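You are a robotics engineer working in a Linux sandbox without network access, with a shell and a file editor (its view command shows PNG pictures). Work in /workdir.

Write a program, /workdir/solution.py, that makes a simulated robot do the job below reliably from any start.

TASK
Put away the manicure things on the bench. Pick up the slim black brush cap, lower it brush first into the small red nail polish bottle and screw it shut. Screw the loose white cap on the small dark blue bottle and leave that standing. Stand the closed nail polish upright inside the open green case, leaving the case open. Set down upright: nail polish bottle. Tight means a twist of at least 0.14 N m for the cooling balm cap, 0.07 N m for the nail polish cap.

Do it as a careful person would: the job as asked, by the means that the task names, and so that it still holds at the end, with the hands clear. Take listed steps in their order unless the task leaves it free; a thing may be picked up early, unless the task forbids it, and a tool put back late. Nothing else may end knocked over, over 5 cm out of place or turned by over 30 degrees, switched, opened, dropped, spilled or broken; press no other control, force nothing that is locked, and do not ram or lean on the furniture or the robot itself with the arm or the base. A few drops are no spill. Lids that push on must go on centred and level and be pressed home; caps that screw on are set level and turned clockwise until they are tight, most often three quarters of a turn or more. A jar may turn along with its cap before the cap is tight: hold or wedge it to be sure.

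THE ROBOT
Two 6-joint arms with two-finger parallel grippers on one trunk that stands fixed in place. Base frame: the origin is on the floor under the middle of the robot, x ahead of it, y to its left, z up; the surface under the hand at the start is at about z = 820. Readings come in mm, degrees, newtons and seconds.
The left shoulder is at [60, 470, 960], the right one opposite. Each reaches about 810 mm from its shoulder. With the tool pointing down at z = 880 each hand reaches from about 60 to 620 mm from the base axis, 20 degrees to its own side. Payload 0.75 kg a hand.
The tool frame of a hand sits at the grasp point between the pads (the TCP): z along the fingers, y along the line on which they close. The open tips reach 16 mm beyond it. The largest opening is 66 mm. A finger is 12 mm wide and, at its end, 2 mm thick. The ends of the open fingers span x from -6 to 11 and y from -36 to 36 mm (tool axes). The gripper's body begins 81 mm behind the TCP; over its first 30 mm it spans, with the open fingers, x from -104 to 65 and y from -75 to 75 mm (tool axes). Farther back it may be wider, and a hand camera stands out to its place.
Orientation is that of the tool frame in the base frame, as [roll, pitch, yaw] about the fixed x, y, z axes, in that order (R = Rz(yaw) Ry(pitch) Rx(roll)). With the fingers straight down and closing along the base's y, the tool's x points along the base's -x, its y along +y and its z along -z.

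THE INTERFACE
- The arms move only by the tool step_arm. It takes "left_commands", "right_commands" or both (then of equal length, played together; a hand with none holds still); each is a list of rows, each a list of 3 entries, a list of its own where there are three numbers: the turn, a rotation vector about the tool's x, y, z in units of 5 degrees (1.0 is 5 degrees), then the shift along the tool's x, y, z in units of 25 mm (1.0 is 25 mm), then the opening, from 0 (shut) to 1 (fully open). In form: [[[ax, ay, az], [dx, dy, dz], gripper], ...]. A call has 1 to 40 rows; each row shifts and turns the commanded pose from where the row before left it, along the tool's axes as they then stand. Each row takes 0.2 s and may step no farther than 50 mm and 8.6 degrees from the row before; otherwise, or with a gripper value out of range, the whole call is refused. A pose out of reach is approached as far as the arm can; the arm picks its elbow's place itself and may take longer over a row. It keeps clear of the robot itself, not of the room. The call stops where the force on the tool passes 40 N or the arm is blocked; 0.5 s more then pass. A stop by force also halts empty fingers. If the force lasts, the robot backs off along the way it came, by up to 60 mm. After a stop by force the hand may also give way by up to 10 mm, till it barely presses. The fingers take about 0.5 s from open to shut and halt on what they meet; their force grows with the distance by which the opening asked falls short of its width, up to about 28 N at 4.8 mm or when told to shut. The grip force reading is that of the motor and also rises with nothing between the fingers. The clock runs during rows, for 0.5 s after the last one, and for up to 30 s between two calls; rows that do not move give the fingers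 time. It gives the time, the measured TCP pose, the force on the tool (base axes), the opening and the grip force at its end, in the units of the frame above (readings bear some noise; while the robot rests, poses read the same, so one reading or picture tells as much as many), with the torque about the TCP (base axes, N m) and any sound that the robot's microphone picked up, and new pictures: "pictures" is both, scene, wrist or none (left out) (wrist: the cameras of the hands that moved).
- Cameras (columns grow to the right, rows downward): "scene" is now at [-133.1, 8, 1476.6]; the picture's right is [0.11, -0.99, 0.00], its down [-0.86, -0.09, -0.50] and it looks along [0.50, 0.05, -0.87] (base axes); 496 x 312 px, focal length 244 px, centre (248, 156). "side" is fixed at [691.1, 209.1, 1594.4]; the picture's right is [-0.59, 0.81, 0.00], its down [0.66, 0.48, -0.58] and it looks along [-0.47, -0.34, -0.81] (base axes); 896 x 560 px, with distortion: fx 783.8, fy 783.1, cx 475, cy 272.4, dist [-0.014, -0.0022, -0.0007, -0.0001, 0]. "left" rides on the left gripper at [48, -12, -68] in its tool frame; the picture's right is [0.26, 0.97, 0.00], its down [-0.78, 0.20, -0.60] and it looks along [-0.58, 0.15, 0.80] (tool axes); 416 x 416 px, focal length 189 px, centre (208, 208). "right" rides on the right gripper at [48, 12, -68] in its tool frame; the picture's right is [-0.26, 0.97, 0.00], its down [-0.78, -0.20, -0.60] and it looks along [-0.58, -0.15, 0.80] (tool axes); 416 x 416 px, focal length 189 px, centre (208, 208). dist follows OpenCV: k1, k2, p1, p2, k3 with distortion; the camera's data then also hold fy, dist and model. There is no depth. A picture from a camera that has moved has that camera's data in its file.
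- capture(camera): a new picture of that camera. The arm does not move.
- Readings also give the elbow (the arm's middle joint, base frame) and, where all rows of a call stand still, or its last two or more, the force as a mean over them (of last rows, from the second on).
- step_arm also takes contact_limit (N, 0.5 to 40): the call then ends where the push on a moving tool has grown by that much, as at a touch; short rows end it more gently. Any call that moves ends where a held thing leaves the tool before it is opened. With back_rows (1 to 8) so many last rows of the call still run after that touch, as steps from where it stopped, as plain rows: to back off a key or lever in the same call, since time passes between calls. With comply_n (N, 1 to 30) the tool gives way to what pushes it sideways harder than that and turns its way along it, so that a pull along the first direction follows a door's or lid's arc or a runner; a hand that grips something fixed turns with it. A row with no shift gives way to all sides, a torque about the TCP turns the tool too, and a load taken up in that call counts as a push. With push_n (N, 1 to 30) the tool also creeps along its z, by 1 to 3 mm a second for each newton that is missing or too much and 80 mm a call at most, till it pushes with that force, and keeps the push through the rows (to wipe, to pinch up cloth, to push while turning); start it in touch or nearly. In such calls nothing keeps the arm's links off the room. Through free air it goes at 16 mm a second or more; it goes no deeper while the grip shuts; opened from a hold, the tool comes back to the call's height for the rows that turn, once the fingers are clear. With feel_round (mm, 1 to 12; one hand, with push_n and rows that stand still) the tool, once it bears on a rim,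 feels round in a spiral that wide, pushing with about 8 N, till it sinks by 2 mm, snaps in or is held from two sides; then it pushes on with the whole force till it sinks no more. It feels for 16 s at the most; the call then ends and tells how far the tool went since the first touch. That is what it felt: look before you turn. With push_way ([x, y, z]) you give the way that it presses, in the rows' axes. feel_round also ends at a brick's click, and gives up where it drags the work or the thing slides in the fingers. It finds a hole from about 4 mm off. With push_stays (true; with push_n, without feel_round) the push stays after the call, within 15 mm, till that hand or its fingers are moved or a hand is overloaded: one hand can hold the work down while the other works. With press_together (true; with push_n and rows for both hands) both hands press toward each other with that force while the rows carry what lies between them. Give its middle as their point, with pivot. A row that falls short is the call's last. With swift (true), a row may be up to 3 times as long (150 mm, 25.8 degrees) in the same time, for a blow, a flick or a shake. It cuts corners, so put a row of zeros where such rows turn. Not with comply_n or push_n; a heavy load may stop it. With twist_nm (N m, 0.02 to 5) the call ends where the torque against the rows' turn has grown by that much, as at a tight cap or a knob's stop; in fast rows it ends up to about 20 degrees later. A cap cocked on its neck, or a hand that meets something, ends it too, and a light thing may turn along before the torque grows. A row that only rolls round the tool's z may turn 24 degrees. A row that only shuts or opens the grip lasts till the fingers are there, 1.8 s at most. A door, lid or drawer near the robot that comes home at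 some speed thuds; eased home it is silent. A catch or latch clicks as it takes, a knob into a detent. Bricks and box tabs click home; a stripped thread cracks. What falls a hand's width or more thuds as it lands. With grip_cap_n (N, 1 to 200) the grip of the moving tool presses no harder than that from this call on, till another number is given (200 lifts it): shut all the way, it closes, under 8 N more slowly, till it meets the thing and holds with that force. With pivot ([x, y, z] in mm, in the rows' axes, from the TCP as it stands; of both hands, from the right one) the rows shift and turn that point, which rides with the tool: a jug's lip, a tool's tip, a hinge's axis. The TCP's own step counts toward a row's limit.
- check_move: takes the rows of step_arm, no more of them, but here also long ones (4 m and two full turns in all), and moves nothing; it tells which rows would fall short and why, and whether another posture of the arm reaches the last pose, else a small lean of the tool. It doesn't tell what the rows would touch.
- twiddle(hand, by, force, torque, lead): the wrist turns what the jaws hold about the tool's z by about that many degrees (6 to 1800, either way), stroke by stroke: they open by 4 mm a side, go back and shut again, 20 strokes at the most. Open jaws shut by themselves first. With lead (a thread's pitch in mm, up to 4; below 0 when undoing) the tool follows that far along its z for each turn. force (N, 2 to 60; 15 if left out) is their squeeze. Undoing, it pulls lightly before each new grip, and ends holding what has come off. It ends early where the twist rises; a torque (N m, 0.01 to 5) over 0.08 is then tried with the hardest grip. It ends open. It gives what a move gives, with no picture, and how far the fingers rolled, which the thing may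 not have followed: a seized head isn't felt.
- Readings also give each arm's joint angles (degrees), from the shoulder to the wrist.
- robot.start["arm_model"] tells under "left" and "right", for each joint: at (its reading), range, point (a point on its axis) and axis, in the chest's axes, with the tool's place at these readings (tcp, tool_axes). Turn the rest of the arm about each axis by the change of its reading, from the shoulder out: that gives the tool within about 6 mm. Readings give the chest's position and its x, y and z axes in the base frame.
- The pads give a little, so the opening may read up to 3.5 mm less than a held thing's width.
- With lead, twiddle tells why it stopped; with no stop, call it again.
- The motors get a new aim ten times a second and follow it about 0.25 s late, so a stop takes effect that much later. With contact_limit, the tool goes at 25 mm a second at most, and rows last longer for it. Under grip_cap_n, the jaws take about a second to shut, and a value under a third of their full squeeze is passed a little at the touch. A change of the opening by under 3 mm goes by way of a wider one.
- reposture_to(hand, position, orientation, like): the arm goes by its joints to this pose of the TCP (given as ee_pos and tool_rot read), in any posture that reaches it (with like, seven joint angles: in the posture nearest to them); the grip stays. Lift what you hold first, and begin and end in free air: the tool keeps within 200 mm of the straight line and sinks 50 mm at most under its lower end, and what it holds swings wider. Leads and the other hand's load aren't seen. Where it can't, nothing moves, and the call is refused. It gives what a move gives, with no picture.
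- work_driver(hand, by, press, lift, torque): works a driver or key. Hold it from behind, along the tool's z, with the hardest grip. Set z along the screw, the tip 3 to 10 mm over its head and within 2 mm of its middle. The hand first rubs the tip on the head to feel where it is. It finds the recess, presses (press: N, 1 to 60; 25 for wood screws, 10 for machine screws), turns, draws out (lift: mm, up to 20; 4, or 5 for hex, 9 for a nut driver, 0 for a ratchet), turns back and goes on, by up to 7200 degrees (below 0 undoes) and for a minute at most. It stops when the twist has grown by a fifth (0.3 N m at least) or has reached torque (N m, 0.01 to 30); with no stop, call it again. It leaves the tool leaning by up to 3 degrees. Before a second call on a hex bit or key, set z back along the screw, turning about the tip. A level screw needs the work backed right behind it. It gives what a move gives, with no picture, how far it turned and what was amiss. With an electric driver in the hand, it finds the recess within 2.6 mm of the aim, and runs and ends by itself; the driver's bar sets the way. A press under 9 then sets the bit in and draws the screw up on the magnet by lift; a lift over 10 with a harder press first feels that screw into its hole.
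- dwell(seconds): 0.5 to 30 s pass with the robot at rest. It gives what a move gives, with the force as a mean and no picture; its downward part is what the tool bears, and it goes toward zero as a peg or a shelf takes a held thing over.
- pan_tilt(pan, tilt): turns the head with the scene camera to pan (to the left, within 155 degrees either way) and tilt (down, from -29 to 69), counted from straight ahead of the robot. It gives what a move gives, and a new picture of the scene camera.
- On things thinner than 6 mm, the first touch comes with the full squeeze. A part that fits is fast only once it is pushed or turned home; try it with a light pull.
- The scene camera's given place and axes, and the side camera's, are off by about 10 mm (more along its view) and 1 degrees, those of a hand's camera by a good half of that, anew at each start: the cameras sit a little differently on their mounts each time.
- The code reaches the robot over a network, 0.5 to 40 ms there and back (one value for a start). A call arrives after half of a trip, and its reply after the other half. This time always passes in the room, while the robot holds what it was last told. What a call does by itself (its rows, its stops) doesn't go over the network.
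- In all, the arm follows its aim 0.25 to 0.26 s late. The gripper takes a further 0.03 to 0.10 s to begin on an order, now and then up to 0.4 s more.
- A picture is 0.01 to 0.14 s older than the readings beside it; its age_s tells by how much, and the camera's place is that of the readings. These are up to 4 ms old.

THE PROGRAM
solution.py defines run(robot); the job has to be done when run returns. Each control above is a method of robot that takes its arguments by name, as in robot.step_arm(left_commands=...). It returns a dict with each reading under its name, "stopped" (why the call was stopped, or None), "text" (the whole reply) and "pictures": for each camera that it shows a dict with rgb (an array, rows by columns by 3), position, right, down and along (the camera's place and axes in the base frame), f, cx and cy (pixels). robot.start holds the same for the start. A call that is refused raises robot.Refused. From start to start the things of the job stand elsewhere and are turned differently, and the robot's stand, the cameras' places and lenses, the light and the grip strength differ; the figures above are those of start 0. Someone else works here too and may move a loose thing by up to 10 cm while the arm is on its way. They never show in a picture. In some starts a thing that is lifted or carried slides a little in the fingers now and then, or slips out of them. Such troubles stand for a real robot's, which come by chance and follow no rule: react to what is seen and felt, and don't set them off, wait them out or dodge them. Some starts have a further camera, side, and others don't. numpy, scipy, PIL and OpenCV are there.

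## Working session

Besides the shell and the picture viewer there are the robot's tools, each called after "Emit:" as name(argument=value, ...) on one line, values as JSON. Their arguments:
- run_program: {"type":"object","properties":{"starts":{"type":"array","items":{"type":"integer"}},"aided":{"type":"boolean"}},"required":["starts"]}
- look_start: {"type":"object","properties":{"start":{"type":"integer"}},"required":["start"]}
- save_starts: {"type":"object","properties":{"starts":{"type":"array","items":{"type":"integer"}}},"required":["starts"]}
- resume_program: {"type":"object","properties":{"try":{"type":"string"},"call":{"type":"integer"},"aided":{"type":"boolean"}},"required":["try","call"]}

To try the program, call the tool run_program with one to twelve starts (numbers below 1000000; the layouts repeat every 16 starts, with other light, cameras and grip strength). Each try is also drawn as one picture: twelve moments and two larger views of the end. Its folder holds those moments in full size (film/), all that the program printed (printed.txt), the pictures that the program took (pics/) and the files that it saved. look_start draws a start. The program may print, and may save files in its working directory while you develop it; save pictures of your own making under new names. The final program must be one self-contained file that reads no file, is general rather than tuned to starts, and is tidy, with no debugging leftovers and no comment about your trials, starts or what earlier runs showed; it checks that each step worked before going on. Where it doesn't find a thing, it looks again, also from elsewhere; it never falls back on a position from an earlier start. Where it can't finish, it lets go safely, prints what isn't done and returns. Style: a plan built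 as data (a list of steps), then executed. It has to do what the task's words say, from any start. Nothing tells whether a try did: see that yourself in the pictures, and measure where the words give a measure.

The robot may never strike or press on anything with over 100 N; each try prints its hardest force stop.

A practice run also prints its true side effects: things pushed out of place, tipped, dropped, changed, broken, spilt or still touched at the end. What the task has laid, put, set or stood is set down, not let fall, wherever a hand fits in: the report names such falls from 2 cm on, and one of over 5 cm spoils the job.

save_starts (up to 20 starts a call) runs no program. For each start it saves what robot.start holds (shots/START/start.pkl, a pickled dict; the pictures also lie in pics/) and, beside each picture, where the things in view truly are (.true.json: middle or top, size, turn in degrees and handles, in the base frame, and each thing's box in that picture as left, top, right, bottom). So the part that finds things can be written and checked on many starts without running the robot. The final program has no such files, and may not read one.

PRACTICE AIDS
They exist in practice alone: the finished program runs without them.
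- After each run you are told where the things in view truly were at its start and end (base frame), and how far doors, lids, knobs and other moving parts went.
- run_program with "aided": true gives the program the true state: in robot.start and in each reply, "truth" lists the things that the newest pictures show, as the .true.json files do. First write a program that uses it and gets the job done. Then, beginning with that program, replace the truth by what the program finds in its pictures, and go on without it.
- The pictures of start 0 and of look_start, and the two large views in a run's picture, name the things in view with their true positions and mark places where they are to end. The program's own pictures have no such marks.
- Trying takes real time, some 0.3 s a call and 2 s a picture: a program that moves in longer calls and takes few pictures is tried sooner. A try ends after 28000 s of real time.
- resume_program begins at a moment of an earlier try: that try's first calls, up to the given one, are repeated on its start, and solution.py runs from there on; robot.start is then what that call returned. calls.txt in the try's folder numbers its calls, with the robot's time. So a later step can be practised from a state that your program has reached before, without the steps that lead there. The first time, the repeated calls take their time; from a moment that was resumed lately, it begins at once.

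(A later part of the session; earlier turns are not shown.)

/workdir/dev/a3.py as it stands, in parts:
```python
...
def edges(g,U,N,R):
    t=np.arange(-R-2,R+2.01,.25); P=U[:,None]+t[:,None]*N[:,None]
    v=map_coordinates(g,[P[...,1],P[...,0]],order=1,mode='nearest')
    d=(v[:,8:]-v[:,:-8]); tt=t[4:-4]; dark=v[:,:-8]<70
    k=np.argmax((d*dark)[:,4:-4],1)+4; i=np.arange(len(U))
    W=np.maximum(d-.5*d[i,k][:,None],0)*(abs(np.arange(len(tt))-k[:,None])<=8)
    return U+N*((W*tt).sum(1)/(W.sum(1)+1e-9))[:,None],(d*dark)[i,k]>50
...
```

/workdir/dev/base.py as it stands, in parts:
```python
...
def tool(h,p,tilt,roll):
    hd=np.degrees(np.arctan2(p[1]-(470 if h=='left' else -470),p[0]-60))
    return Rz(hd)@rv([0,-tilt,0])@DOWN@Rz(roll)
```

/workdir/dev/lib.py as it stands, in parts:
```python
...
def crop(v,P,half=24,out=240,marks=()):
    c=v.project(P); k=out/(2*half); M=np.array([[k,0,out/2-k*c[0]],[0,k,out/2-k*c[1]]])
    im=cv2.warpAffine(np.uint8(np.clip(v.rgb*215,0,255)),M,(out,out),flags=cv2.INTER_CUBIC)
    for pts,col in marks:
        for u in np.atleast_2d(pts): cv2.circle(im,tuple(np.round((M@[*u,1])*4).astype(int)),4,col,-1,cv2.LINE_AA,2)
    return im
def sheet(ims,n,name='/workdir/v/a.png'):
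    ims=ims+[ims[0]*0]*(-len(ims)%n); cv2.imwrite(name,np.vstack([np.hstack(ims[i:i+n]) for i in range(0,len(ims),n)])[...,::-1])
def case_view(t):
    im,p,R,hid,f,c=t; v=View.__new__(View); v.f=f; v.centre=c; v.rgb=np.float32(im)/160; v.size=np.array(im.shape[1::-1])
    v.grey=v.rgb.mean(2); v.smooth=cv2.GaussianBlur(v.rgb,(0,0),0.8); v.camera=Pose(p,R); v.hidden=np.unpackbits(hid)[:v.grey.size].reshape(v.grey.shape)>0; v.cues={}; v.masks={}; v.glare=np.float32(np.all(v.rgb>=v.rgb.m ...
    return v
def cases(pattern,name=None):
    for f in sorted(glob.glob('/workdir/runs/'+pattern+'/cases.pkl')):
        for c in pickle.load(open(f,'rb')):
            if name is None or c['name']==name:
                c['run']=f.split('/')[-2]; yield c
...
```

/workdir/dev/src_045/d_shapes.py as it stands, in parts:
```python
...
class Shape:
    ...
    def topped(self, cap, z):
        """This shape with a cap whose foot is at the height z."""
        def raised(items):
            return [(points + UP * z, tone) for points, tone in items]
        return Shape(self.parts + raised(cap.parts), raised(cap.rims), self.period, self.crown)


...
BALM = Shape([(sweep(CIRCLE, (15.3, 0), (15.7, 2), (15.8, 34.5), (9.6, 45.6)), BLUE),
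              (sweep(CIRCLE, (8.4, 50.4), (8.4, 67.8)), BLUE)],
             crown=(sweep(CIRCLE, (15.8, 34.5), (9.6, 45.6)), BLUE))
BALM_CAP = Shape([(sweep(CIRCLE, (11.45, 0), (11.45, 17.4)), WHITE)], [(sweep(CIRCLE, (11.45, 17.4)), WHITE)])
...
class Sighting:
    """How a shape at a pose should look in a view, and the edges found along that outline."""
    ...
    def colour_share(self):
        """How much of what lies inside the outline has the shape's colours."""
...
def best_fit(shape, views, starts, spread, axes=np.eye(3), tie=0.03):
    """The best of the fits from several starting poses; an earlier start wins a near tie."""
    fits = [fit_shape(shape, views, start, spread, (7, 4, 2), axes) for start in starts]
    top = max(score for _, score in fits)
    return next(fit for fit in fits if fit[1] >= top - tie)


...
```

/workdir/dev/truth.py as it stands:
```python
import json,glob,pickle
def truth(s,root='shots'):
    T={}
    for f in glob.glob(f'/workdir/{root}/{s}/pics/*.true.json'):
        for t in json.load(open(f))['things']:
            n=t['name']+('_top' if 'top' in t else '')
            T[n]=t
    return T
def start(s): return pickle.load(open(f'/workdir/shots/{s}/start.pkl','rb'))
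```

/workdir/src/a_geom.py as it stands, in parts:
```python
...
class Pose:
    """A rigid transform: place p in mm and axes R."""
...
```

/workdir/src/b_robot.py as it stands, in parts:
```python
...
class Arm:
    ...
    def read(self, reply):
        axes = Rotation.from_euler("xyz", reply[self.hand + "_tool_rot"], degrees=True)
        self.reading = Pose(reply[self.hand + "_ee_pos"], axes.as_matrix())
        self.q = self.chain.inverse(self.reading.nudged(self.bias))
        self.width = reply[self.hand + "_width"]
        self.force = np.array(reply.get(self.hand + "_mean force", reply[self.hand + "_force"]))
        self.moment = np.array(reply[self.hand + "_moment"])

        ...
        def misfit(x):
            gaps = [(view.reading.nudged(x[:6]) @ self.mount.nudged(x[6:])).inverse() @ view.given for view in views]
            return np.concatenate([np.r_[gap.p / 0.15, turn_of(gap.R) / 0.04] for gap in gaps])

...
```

View /workdir/v/a.png

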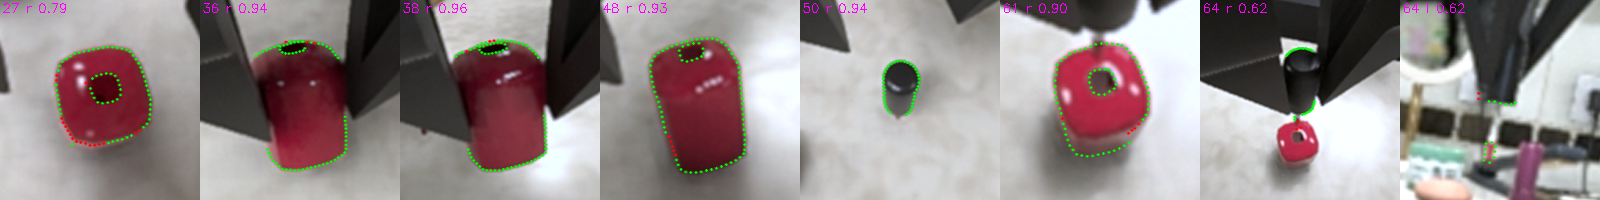

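```bash
cd /workdir; grep -n "^SEEN\|SURE =" src/*.py; cat > dev/a66.py <<'EOF'
exec(open('/workdir/dev/lib.py').read())
ims=[]
shape=BALM.topped(BALM_CAP,53.0)
for c in cases('04[78]*','blue bottle'):
    if c['tool'] is not None and c['stage']==2 and len(c['views'])==2:
        V=[case_view(t) for t in c['views']]; p=Pose(c['p'],c['R']); tool=Pose(*c['tool'])
        q,s=best_fit(shape,V,[p],[3,0.7,5,1,5,3],tool.R)
        out=[]
        for v in V:
            S=Sighting(shape,q,v,2); m=abs(S.misfit(q))<1; d=(q(shape.middle)-v.camera.p)@v.camera.R[:,2]
            ims.append(crop(v,q(shape.middle),55*189/d,260,[(S.edges[m],(0,255,0)),(S.edges[~m],(255,0,0))])[::-1,::-1].copy()); out.append((int(m.sum()),int(S.tried),round(S.colour_share(),2)))
        print(c['run'],c['n'],'%.2f'%s,out)
sheet(ims[:12],6)
EOF
python3 dev/a66.py
```

```text
src/e_search.py:6:SEEN, SURE = 0.45, 0.7  # the scores from which a fit counts as the thing, and beyond doubt
047_start97 250 0.73 [(68, 105, np.float64(0.87)), (101, 120, np.float64(0.76))]
048_start103 189 0.83 [(89, 107, np.float64(0.89)), (102, 122, np.float64(0.77))]
048_start33 256 0.72 [(101, 119, np.float64(0.9)), (65, 112, np.float64(0.73))]
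048_start40 191 0.83 [(95, 111, np.float64(0.69)), (94, 121, np.float64(0.8))]
048_start43 186 0.78 [(77, 107, np.float64(0.84)), (103, 126, np.float64(0.73))]
048_start48 228 0.83 [(119, 132, np.float64(0.72)), (82, 122, np.float64(0.73))]
048_start97 196 0.65 [(80, 122, np.float64(0.71)), (79, 118, np.float64(0.76))]
```

View /workdir/v/a.png

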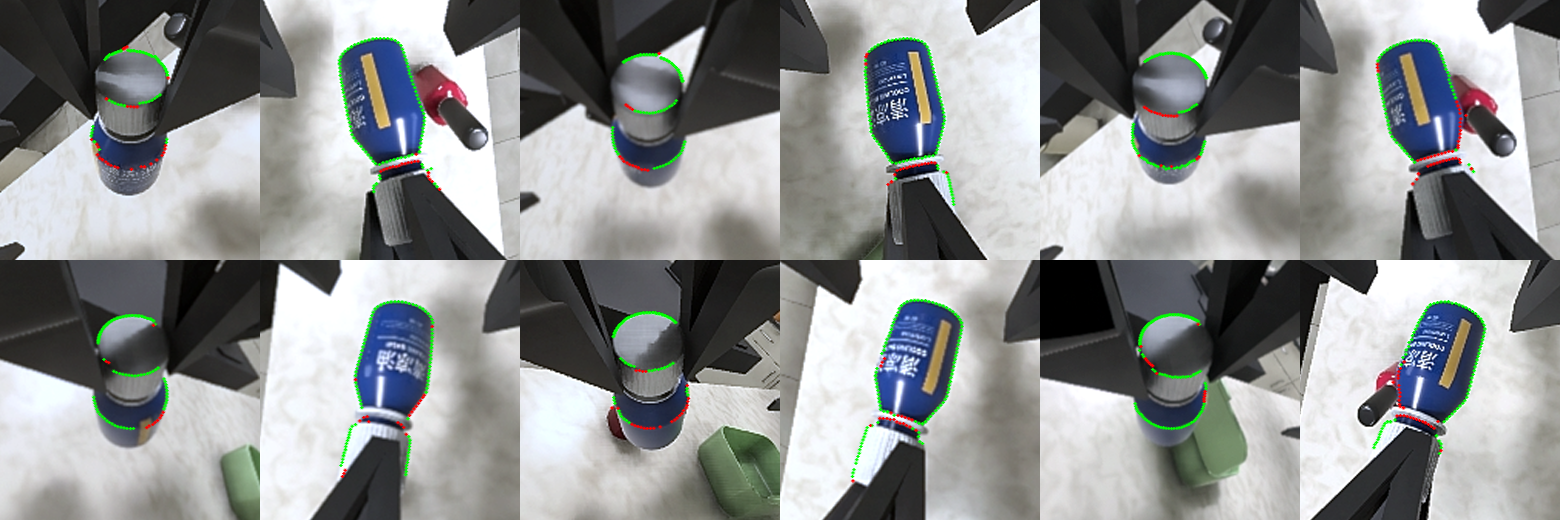

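Emit:
run_program(starts=[210,211,212,213,214,217,218,220,221,222,223], aided=true)

```text
start 210: the program ran to its end; ended at 425 s after 316 calls; force stops 1, the hardest at 40 N; side effects: none; picture: runs/049_start210/film.png
truly, at the start (base frame, mm): nail polish bottle middle [434.0, -89.0, 837.0], turned 98.0 degrees; cooling balm bottle middle [484.0, -51.0, 854.0], turned -102.0 degrees; travel soap case top [477.0, 217.0, 823.0], turned -65.0 degrees; nail polish cap middle [450.0, -200.0, 850.0], turned -90.0 degrees; cooling balm cap middle [390.0, 0.0, 829.0], turned -90.0 degrees; lipstick cap middle [590.0, -270.0, 871.0], turned -90.0 degrees; travel soap case middle [477.0, 217.0, 838.0], turned -65.0 degrees; travel soap case lid middle [524.0, 239.0, 887.0], turned to 120.0 degrees (shut 0.0, open 140.0); makeup sponge middle [605.0, -200.0, 834.0]; lipstick middle [590.0, -270.0, 853.0], turned -90.0 degrees; hand soap pump middle [604.0, 250.0, 975.0], slid to -0.0 (shut 0.0, open 12.0); wax pot middle [640.0, -72.0, 864.0], turned -110.0 degrees; hand soap bottle middle [615.0, 250.0, 886.0], turned -90.0 degrees; mouthwash cap middle [605.0, 370.0, 982.0], turned -90.0 degrees; face cream lid middle [730.0, -220.0, 866.0], turned -90.0 degrees; towel tongs middle [572.0, -455.0, 828.0], turned -90.0 degrees
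truly, at the end (base frame, mm): nail polish bottle middle [475.0, 216.0, 841.0], turned 106.0 degrees; cooling balm bottle middle [486.0, -49.0, 854.0], turned -4.0 degrees; travel soap case top [477.0, 217.0, 823.0], turned -66.0 degrees; nail polish cap middle [475.0, 216.0, 862.0], turned -82.0 degrees; travel soap case lid middle [525.0, 238.0, 887.0], turned to 120.1 degrees (shut 0.0, open 140.0); travel soap case middle [477.0, 217.0, 838.0], turned -66.0 degrees; mouthwash cap middle [605.0, 370.0, 982.0], turned -90.0 degrees; mouthwash bottle middle [605.0, 370.0, 904.0], turned -90.0 degrees; hand soap pump middle [604.0, 250.0, 975.0], slid to -0.0 (shut 0.0, open 12.0); towel tongs middle [572.0, -455.0, 828.0], turned -90.0 degrees; lipstick cap middle [590.0, -270.0, 871.0], turned -90.0 degrees; lipstick middle [590.0, -270.0, 853.0], turned -90.0 degrees; sprung arm of the tongs middle [599.0, -470.0, 828.0], turned to 12.0 degrees (shut 0.0, open 12.0); toothbrush middle [575.0, 534.0, 827.0], turned -86.0 degrees; hand soap bottle middle [615.0, 250.0, 886.0], turned -90.0 degrees; makeup sponge middle [605.0, -200.0, 834.0]
truly, parts that move: travel soap case lid turns from 0 (shut) to 140 (open) degrees: 120 at the start, 120 to 120.1 on the way, 120.1 at the end; hand soap pump slides from 0 (shut) to 12 (open) mm: -0 at the start, -0 to -0 on the way, -0 at the end; sprung arm of the tongs turns from 0 (shut) to 12 (open) degrees: 12 at the start, 12 to 12 on the way, 12 at the end; right bench drawer slides from 0 (shut) to 400 (open) mm: 0 at the start, 0 to 0 on the way, 0 at the end; middle bench drawer slides from 0 (shut) to 400 (open) mm: 0 at the start, 0 to 0 on the way, 0 at the end; toothbrush key slides from 0 (shut) to 3 (open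) mm: -0 at the start, -0 to -0 on the way, -0 at the end; wax warmer dial turns from 0 (shut) to 180 (open) degrees: 0 at the start, 0 to 0 on the way, 0 at the end
Could not put the white cap on the blue bottle: a move was stopped in row 9 (right hand): the force on the tool passed its limit at 40 N (the readings are from after the stop); the commanded pose is now the measured one.
The job is done.

start 211: the program ran to its end; ended at 434 s after 313 calls; force stops 0; side effects: none; picture: runs/049_start211/film.png
truly, at the start (base frame, mm): nail polish bottle middle [456.0, 37.0, 837.0], turned 172.0 degrees; cooling balm bottle middle [394.0, -43.0, 854.0], turned 140.0 degrees; travel soap case top [362.0, 250.0, 823.0], turned -97.0 degrees; nail polish cap middle [400.0, -200.0, 850.0], turned -90.0 degrees; travel soap case lid middle [414.0, 244.0, 887.0], turned to 120.0 degrees (shut 0.0, open 140.0); cooling balm cap middle [340.0, 0.0, 829.0], turned -90.0 degrees; travel soap case middle [362.0, 250.0, 838.0], turned -97.0 degrees; hand soap pump middle [554.0, 250.0, 975.0], slid to -0.0 (shut 0.0, open 12.0); lipstick cap middle [540.0, -270.0, 871.0], turned -90.0 degrees; hand soap bottle middle [565.0, 250.0, 886.0], turned -90.0 degrees; makeup sponge middle [555.0, -200.0, 834.0]; lipstick middle [540.0, -270.0, 853.0], turned -90.0 degrees; mouthwash cap middle [555.0, 370.0, 982.0], turned -90.0 degrees; wax pot middle [590.0, -72.0, 864.0], turned -110.0 degrees; gel nail tip middle [640.0, 117.0, 849.0], turned -90.0 degrees; gel nail tip middle [640.0, 136.0, 849.0], turned -90.0 degrees
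truly, at the end (base frame, mm): nail polish bottle middle [362.0, 249.0, 841.0], turned -72.0 degrees; cooling balm bottle middle [396.0, -41.0, 854.0], turned -176.0 degrees; travel soap case top [362.0, 250.0, 823.0], turned -97.0 degrees; nail polish cap middle [362.0, 249.0, 862.0], turned -22.0 degrees; travel soap case lid middle [414.0, 244.0, 887.0], turned to 120.1 degrees (shut 0.0, open 140.0); travel soap case middle [362.0, 250.0, 838.0], turned -97.0 degrees; mouthwash cap middle [555.0, 370.0, 982.0], turned -90.0 degrees; mouthwash bottle middle [555.0, 370.0, 904.0], turned -90.0 degrees; hand soap pump middle [554.0, 250.0, 975.0], slid to -0.0 (shut 0.0, open 12.0); towel tongs middle [522.0, -455.0, 828.0], turned -90.0 degrees; lipstick cap middle [540.0, -270.0, 871.0], turned -90.0 degrees; lipstick middle [540.0, -270.0, 853.0], turned -90.0 degrees; sprung arm of the tongs middle [549.0, -470.0, 828.0], turned to 12.0 degrees (shut 0.0, open 12.0); hand soap bottle middle [565.0, 250.0, 886.0], turned -90.0 degrees; toothbrush middle [525.0, 534.0, 827.0], turned -86.0 degrees; makeup sponge middle [555.0, -200.0, 834.0]
truly, parts that move: travel soap case lid turns from 0 (shut) to 140 (open) degrees: 120 at the start, 120 to 120.1 on the way, 120.1 at the end; hand soap pump slides from 0 (shut) to 12 (open) mm: -0 at the start, -0 to -0 on the way, -0 at the end; sprung arm of the tongs turns from 0 (shut) to 12 (open) degrees: 12 at the start, 12 to 12 on the way, 12 at the end; toothbrush key slides from 0 (shut) to 3 (open) mm: -0 at the start, -0 to -0 on the way, -0 at the end; middle bench drawer slides from 0 (shut) to 400 (open) mm: 0 at the start, 0 to 0 on the way, 0 at the end; right bench drawer slides from 0 (shut) to 400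 (open) mm: 0 at the start, 0 to 0 on the way, 0 at the end; wax warmer dial turns from 0 (shut) to 180 (open) degrees: 0 at the start, 0 to 0 on the way, 0 at the end
The job is done.

start 212: the program ran to its end; ended at 423 s after 310 calls; force stops 0; side effects: none; picture: runs/049_start212/film.png
truly, at the start (base frame, mm): nail polish bottle middle [462.0, -155.0, 837.0], turned 57.0 degrees; cooling balm bottle middle [391.0, -80.0, 854.0], turned 12.0 degrees; travel soap case top [395.0, 282.0, 823.0], turned -165.0 degrees; travel soap case lid middle [408.0, 232.0, 887.0], turned to 120.0 degrees (shut 0.0, open 140.0); nail polish cap middle [450.0, -200.0, 850.0], turned -90.0 degrees; cooling balm cap middle [390.0, 0.0, 829.0], turned -90.0 degrees; travel soap case middle [395.0, 282.0, 838.0], turned -165.0 degrees; hand soap pump middle [604.0, 250.0, 975.0], slid to -0.0 (shut 0.0, open 12.0); lipstick cap middle [590.0, -270.0, 871.0], turned -90.0 degrees; hand soap bottle middle [615.0, 250.0, 886.0], turned -90.0 degrees; lipstick middle [590.0, -270.0, 853.0], turned -90.0 degrees; makeup sponge middle [605.0, -200.0, 834.0]; mouthwash bottle middle [605.0, 370.0, 904.0], turned -90.0 degrees; wax pot middle [640.0, -72.0, 864.0], turned -110.0 degrees; gel nail tip middle [690.0, 136.0, 849.0], turned -90.0 degrees; gel nail tip middle [690.0, 155.0, 849.0], turned -90.0 degrees
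truly, at the end (base frame, mm): nail polish bottle middle [393.0, 285.0, 841.0], turned -40.0 degrees; cooling balm bottle middle [386.0, -78.0, 854.0], turned 122.0 degrees; travel soap case top [395.0, 282.0, 823.0], turned -165.0 degrees; nail polish cap middle [393.0, 285.0, 862.0], turned -23.0 degrees; travel soap case lid middle [408.0, 232.0, 887.0], turned to 120.1 degrees (shut 0.0, open 140.0); travel soap case middle [395.0, 282.0, 838.0], turned -165.0 degrees; mouthwash cap middle [605.0, 370.0, 982.0], turned -90.0 degrees; mouthwash bottle middle [605.0, 370.0, 904.0], turned -90.0 degrees; hand soap pump middle [604.0, 250.0, 975.0], slid to -0.0 (shut 0.0, open 12.0); cooling balm cap middle [386.0, -78.0, 882.0], turned 177.0 degrees; towel tongs middle [572.0, -455.0, 828.0], turned -90.0 degrees; lipstick cap middle [590.0, -270.0, 871.0], turned -90.0 degrees; lipstick middle [590.0, -270.0, 853.0], turned -90.0 degrees; toothbrush middle [575.0, 534.0, 827.0], turned -86.0 degrees; hand soap bottle middle [615.0, 250.0, 886.0], turned -90.0 degrees; sprung arm of the tongs middle [599.0, -470.0, 828.0], turned to 12.0 degrees (shut 0.0, open 12.0)
truly, parts that move: travel soap case lid turns from 0 (shut) to 140 (open) degrees: 120 at the start, 120 to 120.1 on the way, 120.1 at the end; hand soap pump slides from 0 (shut) to 12 (open) mm: -0 at the start, -0 to -0 on the way, -0 at the end; sprung arm of the tongs turns from 0 (shut) to 12 (open) degrees: 12 at the start, 12 to 12 on the way, 12 at the end; middle bench drawer slides from 0 (shut) to 400 (open) mm: 0 at the start, 0 to 0 on the way, 0 at the end; toothbrush key slides from 0 (shut) to 3 (open) mm: -0 at the start, -0 to -0 on the way, -0 at the end; right bench drawer slides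 from 0 (shut) to 400 (open) mm: 0 at the start, 0 to 0 on the way, 0 at the end; wax warmer dial turns from 0 (shut) to 180 (open) degrees: 0 at the start, 0 to 0 on the way, 0 at the end
The job is done.

start 213: the program ran to its end; ended at 408 s after 305 calls; force stops 0; side effects: none; picture: runs/049_start213/film.png
truly, at the start (base frame, mm): nail polish bottle middle [347.0, -192.0, 837.0], turned -17.0 degrees; cooling balm bottle middle [415.0, -32.0, 854.0], turned -173.0 degrees; travel soap case top [433.0, 166.0, 823.0], turned -99.0 degrees; travel soap case lid middle [484.0, 158.0, 887.0], turned to 120.0 degrees (shut 0.0, open 140.0); travel soap case middle [433.0, 166.0, 838.0], turned -99.0 degrees; hand soap pump middle [554.0, 250.0, 975.0], slid to -0.0 (shut 0.0, open 12.0); nail polish cap middle [400.0, -200.0, 850.0], turned -90.0 degrees; cooling balm cap middle [340.0, 0.0, 829.0], turned -90.0 degrees; hand soap bottle middle [565.0, 250.0, 886.0], turned -90.0 degrees; mouthwash cap middle [555.0, 370.0, 982.0], turned -90.0 degrees; lipstick cap middle [540.0, -270.0, 871.0], turned -90.0 degrees; mouthwash bottle middle [555.0, 370.0, 904.0], turned -90.0 degrees; lipstick middle [540.0, -270.0, 853.0], turned -90.0 degrees; makeup sponge middle [555.0, -200.0, 834.0]; gel nail tip middle [640.0, 174.0, 849.0], turned -90.0 degrees; gel nail tip middle [640.0, 193.0, 849.0], turned -90.0 degrees
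truly, at the end (base frame, mm): nail polish bottle middle [433.0, 165.0, 841.0], turned 39.0 degrees; cooling balm bottle middle [409.0, -44.0, 854.0], turned -47.0 degrees; travel soap case top [433.0, 166.0, 823.0], turned -99.0 degrees; mouthwash cap middle [555.0, 370.0, 982.0], turned -90.0 degrees; mouthwash bottle middle [555.0, 370.0, 904.0], turned -90.0 degrees; hand soap pump middle [554.0, 250.0, 975.0], slid to -0.0 (shut 0.0, open 12.0); nail polish cap middle [433.0, 165.0, 862.0], turned -48.0 degrees; towel tongs middle [522.0, -455.0, 828.0], turned -90.0 degrees; travel soap case middle [433.0, 166.0, 838.0], turned -99.0 degrees; lipstick cap middle [540.0, -270.0, 871.0], turned -90.0 degrees; travel soap case lid middle [485.0, 157.0, 887.0], turned to 120.1 degrees (shut 0.0, open 140.0); hand soap bottle middle [565.0, 250.0, 886.0], turned -90.0 degrees; lipstick middle [540.0, -270.0, 853.0], turned -90.0 degrees; toothbrush middle [525.0, 534.0, 827.0], turned -86.0 degrees; sprung arm of the tongs middle [549.0, -470.0, 828.0], turned to 12.0 degrees (shut 0.0, open 12.0); makeup sponge middle [555.0, -200.0, 834.0]
truly, parts that move: travel soap case lid turns from 0 (shut) to 140 (open) degrees: 120 at the start, 120 to 120.1 on the way, 120.1 at the end; hand soap pump slides from 0 (shut) to 12 (open) mm: -0 at the start, -0 to -0 on the way, -0 at the end; sprung arm of the tongs turns from 0 (shut) to 12 (open) degrees: 12 at the start, 12 to 12 on the way, 12 at the end; toothbrush key slides from 0 (shut) to 3 (open) mm: -0 at the start, -0 to -0 on the way, -0 at the end; right bench drawer slides from 0 (shut) to 400 (open) mm: 0 at the start, 0 to 0 on the way, 0 at the end; middle bench drawer slides from 0 (shut) to 400 (open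) mm: 0 at the start, 0 to 0 on the way, 0 at the end; wax warmer dial turns from 0 (shut) to 180 (open) degrees: 0 at the start, 0 to 0 on the way, 0 at the end
The job is done.

start 214: the program ran to its end; ended at 435 s after 290 calls; force stops 0; side effects: none; picture: runs/049_start214/film.png
truly, at the start (base frame, mm): nail polish bottle middle [339.0, -17.0, 837.0], turned 13.0 degrees; cooling balm bottle middle [538.0, 101.0, 854.0], turned 39.0 degrees; travel soap case top [376.0, 307.0, 823.0], turned -49.0 degrees; nail polish cap middle [400.0, -150.0, 850.0], turned -90.0 degrees; cooling balm cap middle [340.0, 50.0, 829.0], turned -90.0 degrees; travel soap case lid middle [415.0, 341.0, 887.0], turned to 120.0 degrees (shut 0.0, open 140.0); travel soap case middle [376.0, 307.0, 838.0], turned -49.0 degrees; hand soap pump middle [554.0, 300.0, 975.0], slid to -0.0 (shut 0.0, open 12.0); lipstick cap middle [540.0, -220.0, 871.0], turned -90.0 degrees; lipstick middle [540.0, -220.0, 853.0], turned -90.0 degrees; makeup sponge middle [555.0, -150.0, 834.0]; hand soap bottle middle [565.0, 300.0, 886.0], turned -90.0 degrees; wax pot middle [590.0, -22.0, 864.0], turned -110.0 degrees; mouthwash cap middle [555.0, 420.0, 982.0], turned -90.0 degrees; mouthwash bottle middle [555.0, 420.0, 904.0], turned -90.0 degrees; nail tip stand middle [640.0, 205.0, 833.0], turned -90.0 degrees
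truly, at the end (base frame, mm): nail polish bottle middle [375.0, 306.0, 841.0], turned 62.0 degrees; cooling balm bottle middle [538.0, 100.0, 854.0], turned -45.0 degrees; travel soap case top [376.0, 307.0, 823.0], turned -49.0 degrees; nail polish cap middle [375.0, 306.0, 862.0], turned -57.0 degrees; travel soap case lid middle [415.0, 341.0, 887.0], turned to 120.1 degrees (shut 0.0, open 140.0); travel soap case middle [376.0, 307.0, 838.0], turned -49.0 degrees; mouthwash cap middle [555.0, 420.0, 982.0], turned -90.0 degrees; hand soap pump middle [554.0, 300.0, 975.0], slid to -0.0 (shut 0.0, open 12.0); mouthwash bottle middle [555.0, 420.0, 904.0], turned -90.0 degrees; towel tongs middle [522.0, -405.0, 828.0], turned -90.0 degrees; hand soap bottle middle [565.0, 300.0, 886.0], turned -90.0 degrees; sprung arm of the tongs middle [549.0, -420.0, 828.0], turned to 12.0 degrees (shut 0.0, open 12.0); lipstick cap middle [540.0, -220.0, 871.0], turned -90.0 degrees; lipstick middle [540.0, -220.0, 853.0], turned -90.0 degrees; toothbrush middle [525.0, 584.0, 827.0], turned -86.0 degrees; right bench drawer middle [460.0, -348.0, 669.0], slid to 0.0 (shut 0.0, open 400.0)
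truly, parts that move: travel soap case lid turns from 0 (shut) to 140 (open) degrees: 120 at the start, 120 to 120.1 on the way, 120.1 at the end; hand soap pump slides from 0 (shut) to 12 (open) mm: -0 at the start, -0 to -0 on the way, -0 at the end; sprung arm of the tongs turns from 0 (shut) to 12 (open) degrees: 12 at the start, 12 to 12 on the way, 12 at the end; right bench drawer slides from 0 (shut) to 400 (open) mm: 0 at the start, 0 to 0 on the way, 0 at the end; toothbrush key slides from 0 (shut) to 3 (open) mm: -0 at the start, -0 to -0 on the way, -0 at the end; middle bench drawer slides from 0 (shut) to 400 (open) mm: 0 at the start, 0 to 0 on the way, 0 at the end; wax warmer dial turns from 0 (shut) to 180 (open) degrees: 0 at the start, 0 to 0 on the way, 0 at the end; nail lamp key slides from 0 (shut) to 3 (open) mm: -0 at the start, -0 to -0 on the way, -0 at the end
The job is done.

start 217: the program ran to its end; ended at 458 s after 348 calls; force stops 0; side effects: none; picture: runs/049_start217/film.png
truly, at the start (base frame, mm): nail polish bottle middle [354.0, -38.0, 837.0], turned -63.0 degrees; cooling balm bottle middle [521.0, 130.0, 854.0], turned 171.0 degrees; travel soap case top [368.0, 236.0, 823.0], turned 113.0 degrees; travel soap case lid middle [320.0, 215.0, 887.0], turned to 120.0 degrees (shut 0.0, open 140.0); nail polish cap middle [400.0, -150.0, 850.0], turned -90.0 degrees; travel soap case middle [368.0, 236.0, 838.0], turned 113.0 degrees; hand soap pump middle [554.0, 300.0, 975.0], slid to -0.0 (shut 0.0, open 12.0); cooling balm cap middle [340.0, 50.0, 829.0], turned -90.0 degrees; hand soap bottle middle [565.0, 300.0, 886.0], turned -90.0 degrees; mouthwash cap middle [555.0, 420.0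, 982.0], turned -90.0 degrees; lipstick cap middle [540.0, -220.0, 871.0], turned -90.0 degrees; makeup sponge middle [555.0, -150.0, 834.0]; lipstick middle [540.0, -220.0, 853.0], turned -90.0 degrees; mouthwash bottle middle [555.0, 420.0, 904.0], turned -90.0 degrees; wax pot middle [590.0, -22.0, 864.0], turned -110.0 degrees; gel nail tip middle [640.0, 224.0, 849.0], turned -90.0 degrees
truly, at the end (base frame, mm): nail polish bottle middle [371.0, 238.0, 841.0], turned -54.0 degrees; cooling balm bottle middle [521.0, 129.0, 854.0], turned -100.0 degrees; travel soap case top [368.0, 236.0, 823.0], turned 113.0 degrees; travel soap case lid middle [320.0, 215.0, 887.0], turned to 120.1 degrees (shut 0.0, open 140.0); nail polish cap middle [371.0, 238.0, 862.0], turned -78.0 degrees; travel soap case middle [368.0, 236.0, 838.0], turned 113.0 degrees; mouthwash cap middle [555.0, 420.0, 982.0], turned -90.0 degrees; hand soap pump middle [554.0, 300.0, 975.0], slid to -0.0 (shut 0.0, open 12.0); mouthwash bottle middle [555.0, 420.0, 904.0], turned -90.0 degrees; towel tongs middle [522.0, -405.0, 828.0], turned -90.0 degrees; hand soap bottle middle [565.0, 300.0, 886.0], turned -90.0 degrees; sprung arm of the tongs middle [549.0, -420.0, 828.0], turned to 12.0 degrees (shut 0.0, open 12.0); lipstick cap middle [540.0, -220.0, 871.0], turned -90.0 degrees; lipstick middle [540.0, -220.0, 853.0], turned -90.0 degrees; cooling balm cap middle [521.0, 129.0, 882.0], turned -59.0 degrees; toothbrush middle [525.0, 584.0, 827.0], turned -86.0 degrees
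truly, parts that move: travel soap case lid turns from 0 (shut) to 140 (open) degrees: 120 at the start, 120 to 120.1 on the way, 120.1 at the end; hand soap pump slides from 0 (shut) to 12 (open) mm: -0 at the start, -0 to -0 on the way, -0 at the end; sprung arm of the tongs turns from 0 (shut) to 12 (open) degrees: 12 at the start, 12 to 12 on the way, 12 at the end; toothbrush key slides from 0 (shut) to 3 (open) mm: -0 at the start, -0 to -0 on the way, -0 at the end; middle bench drawer slides from 0 (shut) to 400 (open) mm: 0 at the start, 0 to 0 on the way, 0 at the end; right bench drawer slides from 0 (shut) to 400 (open) mm: 0 at the start, 0 to 0 on the way, 0 at the end; wax warmer dial turns from 0 (shut) to 180 (open) degrees: 0 at the start, 0 to 0 on the way, 0 at the end
The job is done.

start 218: the program ran to its end; ended at 404 s after 283 calls; force stops 0; side effects: none; picture: runs/049_start218/film.png
truly, at the start (base frame, mm): nail polish bottle middle [456.0, -208.0, 837.0], turned -121.0 degrees; cooling balm bottle middle [338.0, 62.0, 854.0], turned -95.0 degrees; travel soap case top [321.0, 280.0, 823.0], turned -39.0 degrees; nail polish cap middle [400.0, -200.0, 850.0], turned -90.0 degrees; cooling balm cap middle [340.0, 0.0, 829.0], turned -90.0 degrees; travel soap case lid middle [354.0, 320.0, 887.0], turned to 120.0 degrees (shut 0.0, open 140.0); travel soap case middle [321.0, 280.0, 838.0], turned -39.0 degrees; lipstick cap middle [540.0, -270.0, 871.0], turned -90.0 degrees; makeup sponge middle [555.0, -200.0, 834.0]; wax pot middle [590.0, -72.0, 864.0], turned -110.0 degrees; lipstick middle [540.0, -270.0, 853.0], turned -90.0 degrees; hand soap pump middle [554.0, 250.0, 975.0], slid to -0.0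 (shut 0.0, open 12.0); hand soap bottle middle [565.0, 250.0, 886.0], turned -90.0 degrees; mouthwash cap middle [555.0, 370.0, 982.0], turned -90.0 degrees; face cream lid middle [680.0, -220.0, 866.0], turned -90.0 degrees; face cream jar middle [680.0, -220.0, 844.0], turned -90.0 degrees
truly, at the end (base frame, mm): nail polish bottle middle [320.0, 277.0, 841.0], turned -80.0 degrees; cooling balm bottle middle [340.0, 58.0, 854.0], turned 53.0 degrees; travel soap case top [321.0, 280.0, 823.0], turned -39.0 degrees; travel soap case lid middle [354.0, 320.0, 887.0], turned to 120.1 degrees (shut 0.0, open 140.0); nail polish cap middle [320.0, 277.0, 862.0], turned -34.0 degrees; travel soap case middle [321.0, 280.0, 838.0], turned -39.0 degrees; mouthwash cap middle [555.0, 370.0, 982.0], turned -90.0 degrees; mouthwash bottle middle [555.0, 370.0, 904.0], turned -90.0 degrees; hand soap pump middle [554.0, 250.0, 975.0], slid to -0.0 (shut 0.0, open 12.0); towel tongs middle [522.0, -455.0, 828.0], turned -90.0 degrees; lipstick cap middle [540.0, -270.0, 871.0], turned -90.0 degrees; lipstick middle [540.0, -270.0, 853.0], turned -90.0 degrees; hand soap bottle middle [565.0, 250.0, 886.0], turned -90.0 degrees; sprung arm of the tongs middle [549.0, -470.0, 828.0], turned to 12.0 degrees (shut 0.0, open 12.0); toothbrush middle [525.0, 534.0, 827.0], turned -86.0 degrees; cooling balm cap middle [340.0, 58.0, 882.0], turned 118.0 degrees
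truly, parts that move: travel soap case lid turns from 0 (shut) to 140 (open) degrees: 120 at the start, 120 to 120.1 on the way, 120.1 at the end; hand soap pump slides from 0 (shut) to 12 (open) mm: -0 at the start, -0 to -0 on the way, -0 at the end; sprung arm of the tongs turns from 0 (shut) to 12 (open) degrees: 12 at the start, 12 to 12 on the way, 12 at the end; toothbrush key slides from 0 (shut) to 3 (open) mm: -0 at the start, -0 to -0 on the way, -0 at the end; middle bench drawer slides from 0 (shut) to 400 (open) mm: 0 at the start, 0 to 0 on the way, 0 at the end; right bench drawer slides from 0 (shut) to 400 (open) mm: 0 at the start, 0 to 0 on the way, 0 at the end
Could not make room for the nail polish: the nail polish is not as it was.
The job is done.

start 220: the program ran to its end; ended at 419 s after 306 calls; force stops 0; side effects: none; picture: runs/049_start220/film.png
truly, at the start (base frame, mm): nail polish bottle middle [482.0, -19.0, 837.0], turned -114.0 degrees; cooling balm bottle middle [432.0, 70.0, 854.0], turned -112.0 degrees; travel soap case top [335.0, 241.0, 823.0], turned 16.0 degrees; cooling balm cap middle [340.0, 0.0, 829.0], turned -90.0 degrees; nail polish cap middle [400.0, -200.0, 850.0], turned -90.0 degrees; travel soap case lid middle [321.0, 291.0, 887.0], turned to 120.0 degrees (shut 0.0, open 140.0); travel soap case middle [335.0, 241.0, 838.0], turned 16.0 degrees; hand soap pump middle [554.0, 250.0, 975.0], slid to -0.0 (shut 0.0, open 12.0); lipstick cap middle [540.0, -270.0, 871.0], turned -90.0 degrees; makeup sponge middle [555.0, -200.0, 834.0]; hand soap bottle middle [565.0, 250.0, 886.0], turned -90.0 degrees; mouthwash cap middle [555.0, 370.0, 982.0], turned -90.0 degrees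; lipstick middle [540.0, -270.0, 853.0], turned -90.0 degrees; wax pot middle [590.0, -72.0, 864.0], turned -110.0 degrees; mouthwash bottle middle [555.0, 370.0, 904.0], turned -90.0 degrees; gel nail tip middle [640.0, 117.0, 849.0], turned -90.0 degrees
truly, at the end (base frame, mm): nail polish bottle middle [339.0, 236.0, 841.0], turned 6.0 degrees; cooling balm bottle middle [433.0, 69.0, 854.0], turned 106.0 degrees; travel soap case top [335.0, 241.0, 823.0], turned 16.0 degrees; travel soap case lid middle [321.0, 291.0, 887.0], turned to 120.1 degrees (shut 0.0, open 140.0); nail polish cap middle [339.0, 236.0, 862.0], turned 56.0 degrees; travel soap case middle [335.0, 241.0, 838.0], turned 16.0 degrees; mouthwash cap middle [555.0, 370.0, 982.0], turned -90.0 degrees; mouthwash bottle middle [555.0, 370.0, 904.0], turned -90.0 degrees; hand soap pump middle [554.0, 250.0, 975.0], slid to -0.0 (shut 0.0, open 12.0); towel tongs middle [522.0, -455.0, 828.0], turned -90.0 degrees; lipstick cap middle [540.0, -270.0, 871.0], turned -90.0 degrees; lipstick middle [540.0, -270.0, 853.0], turned -90.0 degrees; hand soap bottle middle [565.0, 250.0, 886.0], turned -90.0 degrees; sprung arm of the tongs middle [549.0, -470.0, 828.0], turned to 12.0 degrees (shut 0.0, open 12.0); toothbrush middle [525.0, 534.0, 827.0], turned -86.0 degrees; cooling balm cap middle [433.0, 69.0, 882.0], turned 37.0 degrees
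truly, parts that move: travel soap case lid turns from 0 (shut) to 140 (open) degrees: 120 at the start, 120 to 120.1 on the way, 120.1 at the end; hand soap pump slides from 0 (shut) to 12 (open) mm: -0 at the start, -0 to -0 on the way, -0 at the end; sprung arm of the tongs turns from 0 (shut) to 12 (open) degrees: 12 at the start, 12 to 12 on the way, 12 at the end; toothbrush key slides from 0 (shut) to 3 (open) mm: -0 at the start, -0 to -0 on the way, -0 at the end; wax warmer dial turns from 0 (shut) to 180 (open) degrees: 0 at the start, 0 to 0 on the way, 0 at the end; middle bench drawer slides from 0 (shut) to 400 (open) mm: 0 at the start, 0 to 0 on the way, 0 at the end; right bench drawer slides from 0 (shut) to 400 (open) mm: 0 at the start, 0 to 0 on the way, 0 at the end
The job is done.

start 221: the program ran to its end; ended at 420 s after 314 calls; force stops 0; side effects: none; picture: runs/049_start221/film.png
truly, at the start (base frame, mm): nail polish bottle middle [401.0, -118.0, 837.0], turned -95.0 degrees; cooling balm bottle middle [453.0, -19.0, 854.0], turned 23.0 degrees; travel soap case top [462.0, 285.0, 823.0], turned -84.0 degrees; nail polish cap middle [400.0, -200.0, 850.0], turned -90.0 degrees; hand soap pump middle [554.0, 250.0, 975.0], slid to -0.0 (shut 0.0, open 12.0); lipstick cap middle [540.0, -270.0, 871.0], turned -90.0 degrees; cooling balm cap middle [340.0, 0.0, 829.0], turned -90.0 degrees; travel soap case lid middle [514.0, 290.0, 887.0], turned to 120.0 degrees (shut 0.0, open 140.0); lipstick middle [540.0, -270.0, 853.0], turned -90.0 degrees; travel soap case middle [462.0, 285.0, 838.0], turned -84.0 degrees; makeup sponge middle [555.0, -200.0, 834.0]; hand soap bottle middle [565.0, 250.0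, 886.0], turned -90.0 degrees; mouthwash cap middle [555.0, 370.0, 982.0], turned -90.0 degrees; mouthwash bottle middle [555.0, 370.0, 904.0], turned -90.0 degrees; wax pot middle [590.0, -72.0, 864.0], turned -110.0 degrees; towel tongs middle [522.0, -455.0, 828.0], turned -90.0 degrees
truly, at the end (base frame, mm): nail polish bottle middle [461.0, 285.0, 841.0], turned 55.0 degrees; cooling balm bottle middle [454.0, -17.0, 854.0], turned 118.0 degrees; travel soap case top [462.0, 285.0, 823.0], turned -84.0 degrees; nail polish cap middle [461.0, 285.0, 862.0], turned 45.0 degrees; mouthwash cap middle [555.0, 370.0, 982.0], turned -90.0 degrees; travel soap case middle [462.0, 285.0, 838.0], turned -84.0 degrees; travel soap case lid middle [514.0, 290.0, 887.0], turned to 120.1 degrees (shut 0.0, open 140.0); hand soap pump middle [554.0, 250.0, 975.0], slid to -0.0 (shut 0.0, open 12.0); mouthwash bottle middle [555.0, 370.0, 904.0], turned -90.0 degrees; towel tongs middle [522.0, -455.0, 828.0], turned -90.0 degrees; lipstick cap middle [540.0, -270.0, 871.0], turned -90.0 degrees; hand soap bottle middle [565.0, 250.0, 886.0], turned -90.0 degrees; lipstick middle [540.0, -270.0, 853.0], turned -90.0 degrees; sprung arm of the tongs middle [549.0, -470.0, 828.0], turned to 12.0 degrees (shut 0.0, open 12.0); toothbrush middle [525.0, 534.0, 827.0], turned -86.0 degrees; toothbrush key middle [653.0, 350.0, 920.0], slid to -0.0 (shut 0.0, open 3.0)
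truly, parts that move: hand soap pump slides from 0 (shut) to 12 (open) mm: -0 at the start, -0 to -0 on the way, -0 at the end; travel soap case lid turns from 0 (shut) to 140 (open) degrees: 120 at the start, 120 to 120.1 on the way, 120.1 at the end; sprung arm of the tongs turns from 0 (shut) to 12 (open) degrees: 12 at the start, 12 to 12 on the way, 12 at the end; toothbrush key slides from 0 (shut) to 3 (open) mm: -0 at the start, -0 to -0 on the way, -0 at the end; wax warmer dial turns from 0 (shut) to 180 (open) degrees: 0 at the start, 0 to 0 on the way, 0 at the end; middle bench drawer slides from 0 (shut) to 400 (open) mm: 0 at the start, 0 to 0 on the way, 0 at the end; right bench drawer slides from 0 (shut) to 400 (open) mm: 0 at the start, 0 to 0 on the way, 0 at the end
The job is done.

start 222: the program ran to its end; ended at 517 s after 367 calls; force stops 0; side effects: none; picture: runs/049_start222/film.png
truly, at the start (base frame, mm): nail polish bottle middle [391.0, -90.0, 837.0], turned -164.0 degrees; cooling balm bottle middle [485.0, 161.0, 854.0], turned -166.0 degrees; travel soap case top [435.0, 19.0, 823.0], turned 24.0 degrees; travel soap case lid middle [414.0, 66.0, 887.0], turned to 120.0 degrees (shut 0.0, open 140.0); hand soap pump middle [554.0, 250.0, 975.0], slid to -0.0 (shut 0.0, open 12.0); cooling balm cap middle [340.0, 0.0, 829.0], turned -90.0 degrees; nail polish cap middle [400.0, -200.0, 850.0], turned -90.0 degrees; travel soap case middle [435.0, 19.0, 838.0], turned 24.0 degrees; hand soap bottle middle [565.0, 250.0, 886.0], turned -90.0 degrees; mouthwash bottle middle [555.0, 370.0, 904.0], turned -90.0 degrees; lipstick cap middle [540.0, -270.0, 871.0], turned -90.0 degrees; nail tip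 stand middle [640.0, 155.0, 833.0], turned -90.0 degrees; middle bench drawer middle [460.0, 149.0, 669.0], slid to 0.0 (shut 0.0, open 400.0); makeup sponge middle [555.0, -200.0, 834.0]; electric toothbrush middle [670.0, 285.0, 941.0], turned -90.0 degrees; lipstick middle [540.0, -270.0, 853.0], turned -90.0 degrees
truly, at the end (base frame, mm): nail polish bottle middle [438.0, 18.0, 841.0], turned -110.0 degrees; cooling balm bottle middle [483.0, 163.0, 854.0], turned 6.0 degrees; travel soap case top [435.0, 19.0, 823.0], turned 24.0 degrees; mouthwash cap middle [555.0, 370.0, 982.0], turned -90.0 degrees; mouthwash bottle middle [555.0, 370.0, 904.0], turned -90.0 degrees; hand soap pump middle [554.0, 250.0, 975.0], slid to -0.0 (shut 0.0, open 12.0); towel tongs middle [522.0, -455.0, 828.0], turned -90.0 degrees; lipstick cap middle [540.0, -270.0, 871.0], turned -90.0 degrees; cooling balm cap middle [483.0, 163.0, 882.0], turned -126.0 degrees; lipstick middle [540.0, -270.0, 853.0], turned -90.0 degrees; hand soap bottle middle [565.0, 250.0, 886.0], turned -90.0 degrees; sprung arm of the tongs middle [549.0, -470.0, 828.0], turned to 12.0 degrees (shut 0.0, open 12.0); toothbrush middle [525.0, 534.0, 827.0], turned -86.0 degrees; travel soap case lid middle [414.0, 67.0, 887.0], turned to 120.1 degrees (shut 0.0, open 140.0); makeup sponge middle [555.0, -200.0, 834.0]; beaker middle [630.0, 465.0, 865.0], turned -90.0 degrees
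truly, parts that move: travel soap case lid turns from 0 (shut) to 140 (open) degrees: 120 at the start, 120 to 120.1 on the way, 120.1 at the end; hand soap pump slides from 0 (shut) to 12 (open) mm: -0 at the start, -0 to -0 on the way, -0 at the end; middle bench drawer slides from 0 (shut) to 400 (open) mm: 0 at the start, 0 to 0 on the way, 0 at the end; sprung arm of the tongs turns from 0 (shut) to 12 (open) degrees: 12 at the start, 12 to 12 on the way, 12 at the end; toothbrush key slides from 0 (shut) to 3 (open) mm: -0 at the start, -0 to -0 on the way, -0 at the end; right bench drawer slides from 0 (shut) to 400 (open) mm: 0 at the start, 0 to 0 on the way, 0 at the end; wax warmer dial turns from 0 (shut) to 180 (open) degrees: 0 at the start, 0 to 0 on the way, 0 at the end
Could not tighten the white cap: the blue bottle can't be made out in the fingers.
The job is done.

start 223: the program ran to its end; ended at 377 s after 275 calls; force stops 0; side effects: none; picture: runs/049_start223/film.png
truly, at the start (base frame, mm): nail polish bottle middle [353.0, -252.0, 837.0], turned 101.0 degrees; cooling balm bottle middle [445.0, -87.0, 854.0], turned 49.0 degrees; travel soap case top [268.0, 111.0, 823.0], turned 10.0 degrees; travel soap case lid middle [259.0, 162.0, 887.0], turned to 120.0 degrees (shut 0.0, open 140.0); travel soap case middle [268.0, 111.0, 838.0], turned 10.0 degrees; cooling balm cap middle [340.0, -50.0, 829.0], turned -90.0 degrees; nail polish cap middle [400.0, -250.0, 850.0], turned -90.0 degrees; hand soap pump middle [554.0, 200.0, 975.0], slid to -0.0 (shut 0.0, open 12.0); hand soap bottle middle [565.0, 200.0, 886.0], turned -90.0 degrees; mouthwash cap middle [555.0, 320.0, 982.0], turned -90.0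 degrees; lipstick cap middle [540.0, -320.0, 871.0], turned -90.0 degrees; mouthwash bottle middle [555.0, 320.0, 904.0], turned -90.0 degrees; makeup sponge middle [555.0, -250.0, 834.0]; lipstick middle [540.0, -320.0, 853.0], turned -90.0 degrees; nail tip stand middle [640.0, 105.0, 833.0], turned -90.0 degrees; wax pot middle [590.0, -122.0, 864.0], turned -110.0 degrees
truly, at the end (base frame, mm): nail polish bottle middle [268.0, 108.0, 841.0], turned -82.0 degrees; cooling balm bottle middle [447.0, -85.0, 854.0], turned -133.0 degrees; travel soap case top [268.0, 111.0, 823.0], turned 10.0 degrees; travel soap case lid middle [259.0, 162.0, 887.0], turned to 120.1 degrees (shut 0.0, open 140.0); mouthwash cap middle [555.0, 320.0, 982.0], turned -90.0 degrees; lipstick cap middle [540.0, -320.0, 871.0], turned -90.0 degrees; mouthwash bottle middle [555.0, 320.0, 904.0], turned -90.0 degrees; lipstick middle [540.0, -320.0, 853.0], turned -90.0 degrees; nail polish cap middle [268.0, 108.0, 862.0], turned 75.0 degrees; towel tongs middle [522.0, -505.0, 828.0], turned -90.0 degrees; toothbrush middle [525.0, 484.0, 827.0], turned -86.0 degrees; hand soap pump middle [554.0, 200.0, 975.0], slid to -0.0 (shut 0.0, open 12.0); travel soap case middle [268.0, 111.0, 838.0], turned 10.0 degrees; makeup sponge middle [555.0, -250.0, 834.0]; sprung arm of the tongs middle [549.0, -520.0, 828.0], turned to 12.0 degrees (shut 0.0, open 12.0); cooling balm cap middle [447.0, -85.0, 882.0], turned -35.0 degrees
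truly, parts that move: travel soap case lid turns from 0 (shut) to 140 (open) degrees: 120 at the start, 120 to 120.1 on the way, 120.1 at the end; hand soap pump slides from 0 (shut) to 12 (open) mm: -0 at the start, -0 to -0 on the way, -0 at the end; sprung arm of the tongs turns from 0 (shut) to 12 (open) degrees: 12 at the start, 12 to 12 on the way, 12 at the end; toothbrush key slides from 0 (shut) to 3 (open) mm: -0 at the start, -0 to -0 on the way, -0 at the end; middle bench drawer slides from 0 (shut) to 400 (open) mm: 0 at the start, 0 to 0 on the way, 0 at the end; right bench drawer slides from 0 (shut) to 400 (open) mm: 0 at the start, 0 to 0 on the way, 0 at the end; wax warmer dial turns from 0 (shut) to 180 (open) degrees: 0 at the start, 0 to 0 on the way, 0 at the end
The job is done.
```

```bash
cd /workdir; dev/sum.sh '049_*'
```

```text
049_start210 turn 166+14 turn 246+20 | T n21 T26 T n11 T37 | enter TT lower TTTTTTT regrip 1 minfit 0.42 [168] the force on the tool passed its limit  [168] the force on the tool passed its limit 
049_start211 turn 166+14 turn 246+25 | T n23 T23 T n19 T46 | enter TT lower TTTTTT regrip 2 minfit 0.41
049_start212 turn 167+13 turn 248+22 | T n12 T25 T n16 T49 | enter TT lower TTTTTT regrip 1 minfit 0.60
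049_start213 turn 166+14 turn 247+23 | T n30 T27 T n19 T47 | enter TT lower TTTTTT regrip 1 minfit 0.39
049_start214 turn 168+12 turn 245+25 | T n14 T27 T n18 T49 | enter TT lower TTTTTTT regrip 1 minfit 0.49
049_start217 turn 164+13 turn 247+22 | T n20 T22 T n27 T35 | enter TT lower TTTTTTT regrip 2 minfit 0.31
049_start218 turn 165+11 turn 246+24 | T n7 T22 T n32 T29 | enter TT lower TTTTTT regrip 1 minfit 0.00 [27] the nail polish is not as it was
049_start220 turn 166+14 turn 245+25 | T n34 T18 T n17 T42 | enter TT lower TTTTTT regrip 1 minfit 0.54
049_start221 turn 169+11 turn 246+24 | T n27 T19 T n19 T43 | enter TT lower TTTTTTT regrip 0 minfit 0.40
049_start222 turn 166+15 turn 248+21 | T n20 T24 T n17 T52 | enter TT lower TTTTFTTT regrip 2 minfit 0.35 [207] the blue bottle can't be made out in th
049_start223 turn 166+14 turn 248+22 | T n23 T20 T n18 T48 | enter TT lower TTTTTT regrip 1 minfit 0.38
```

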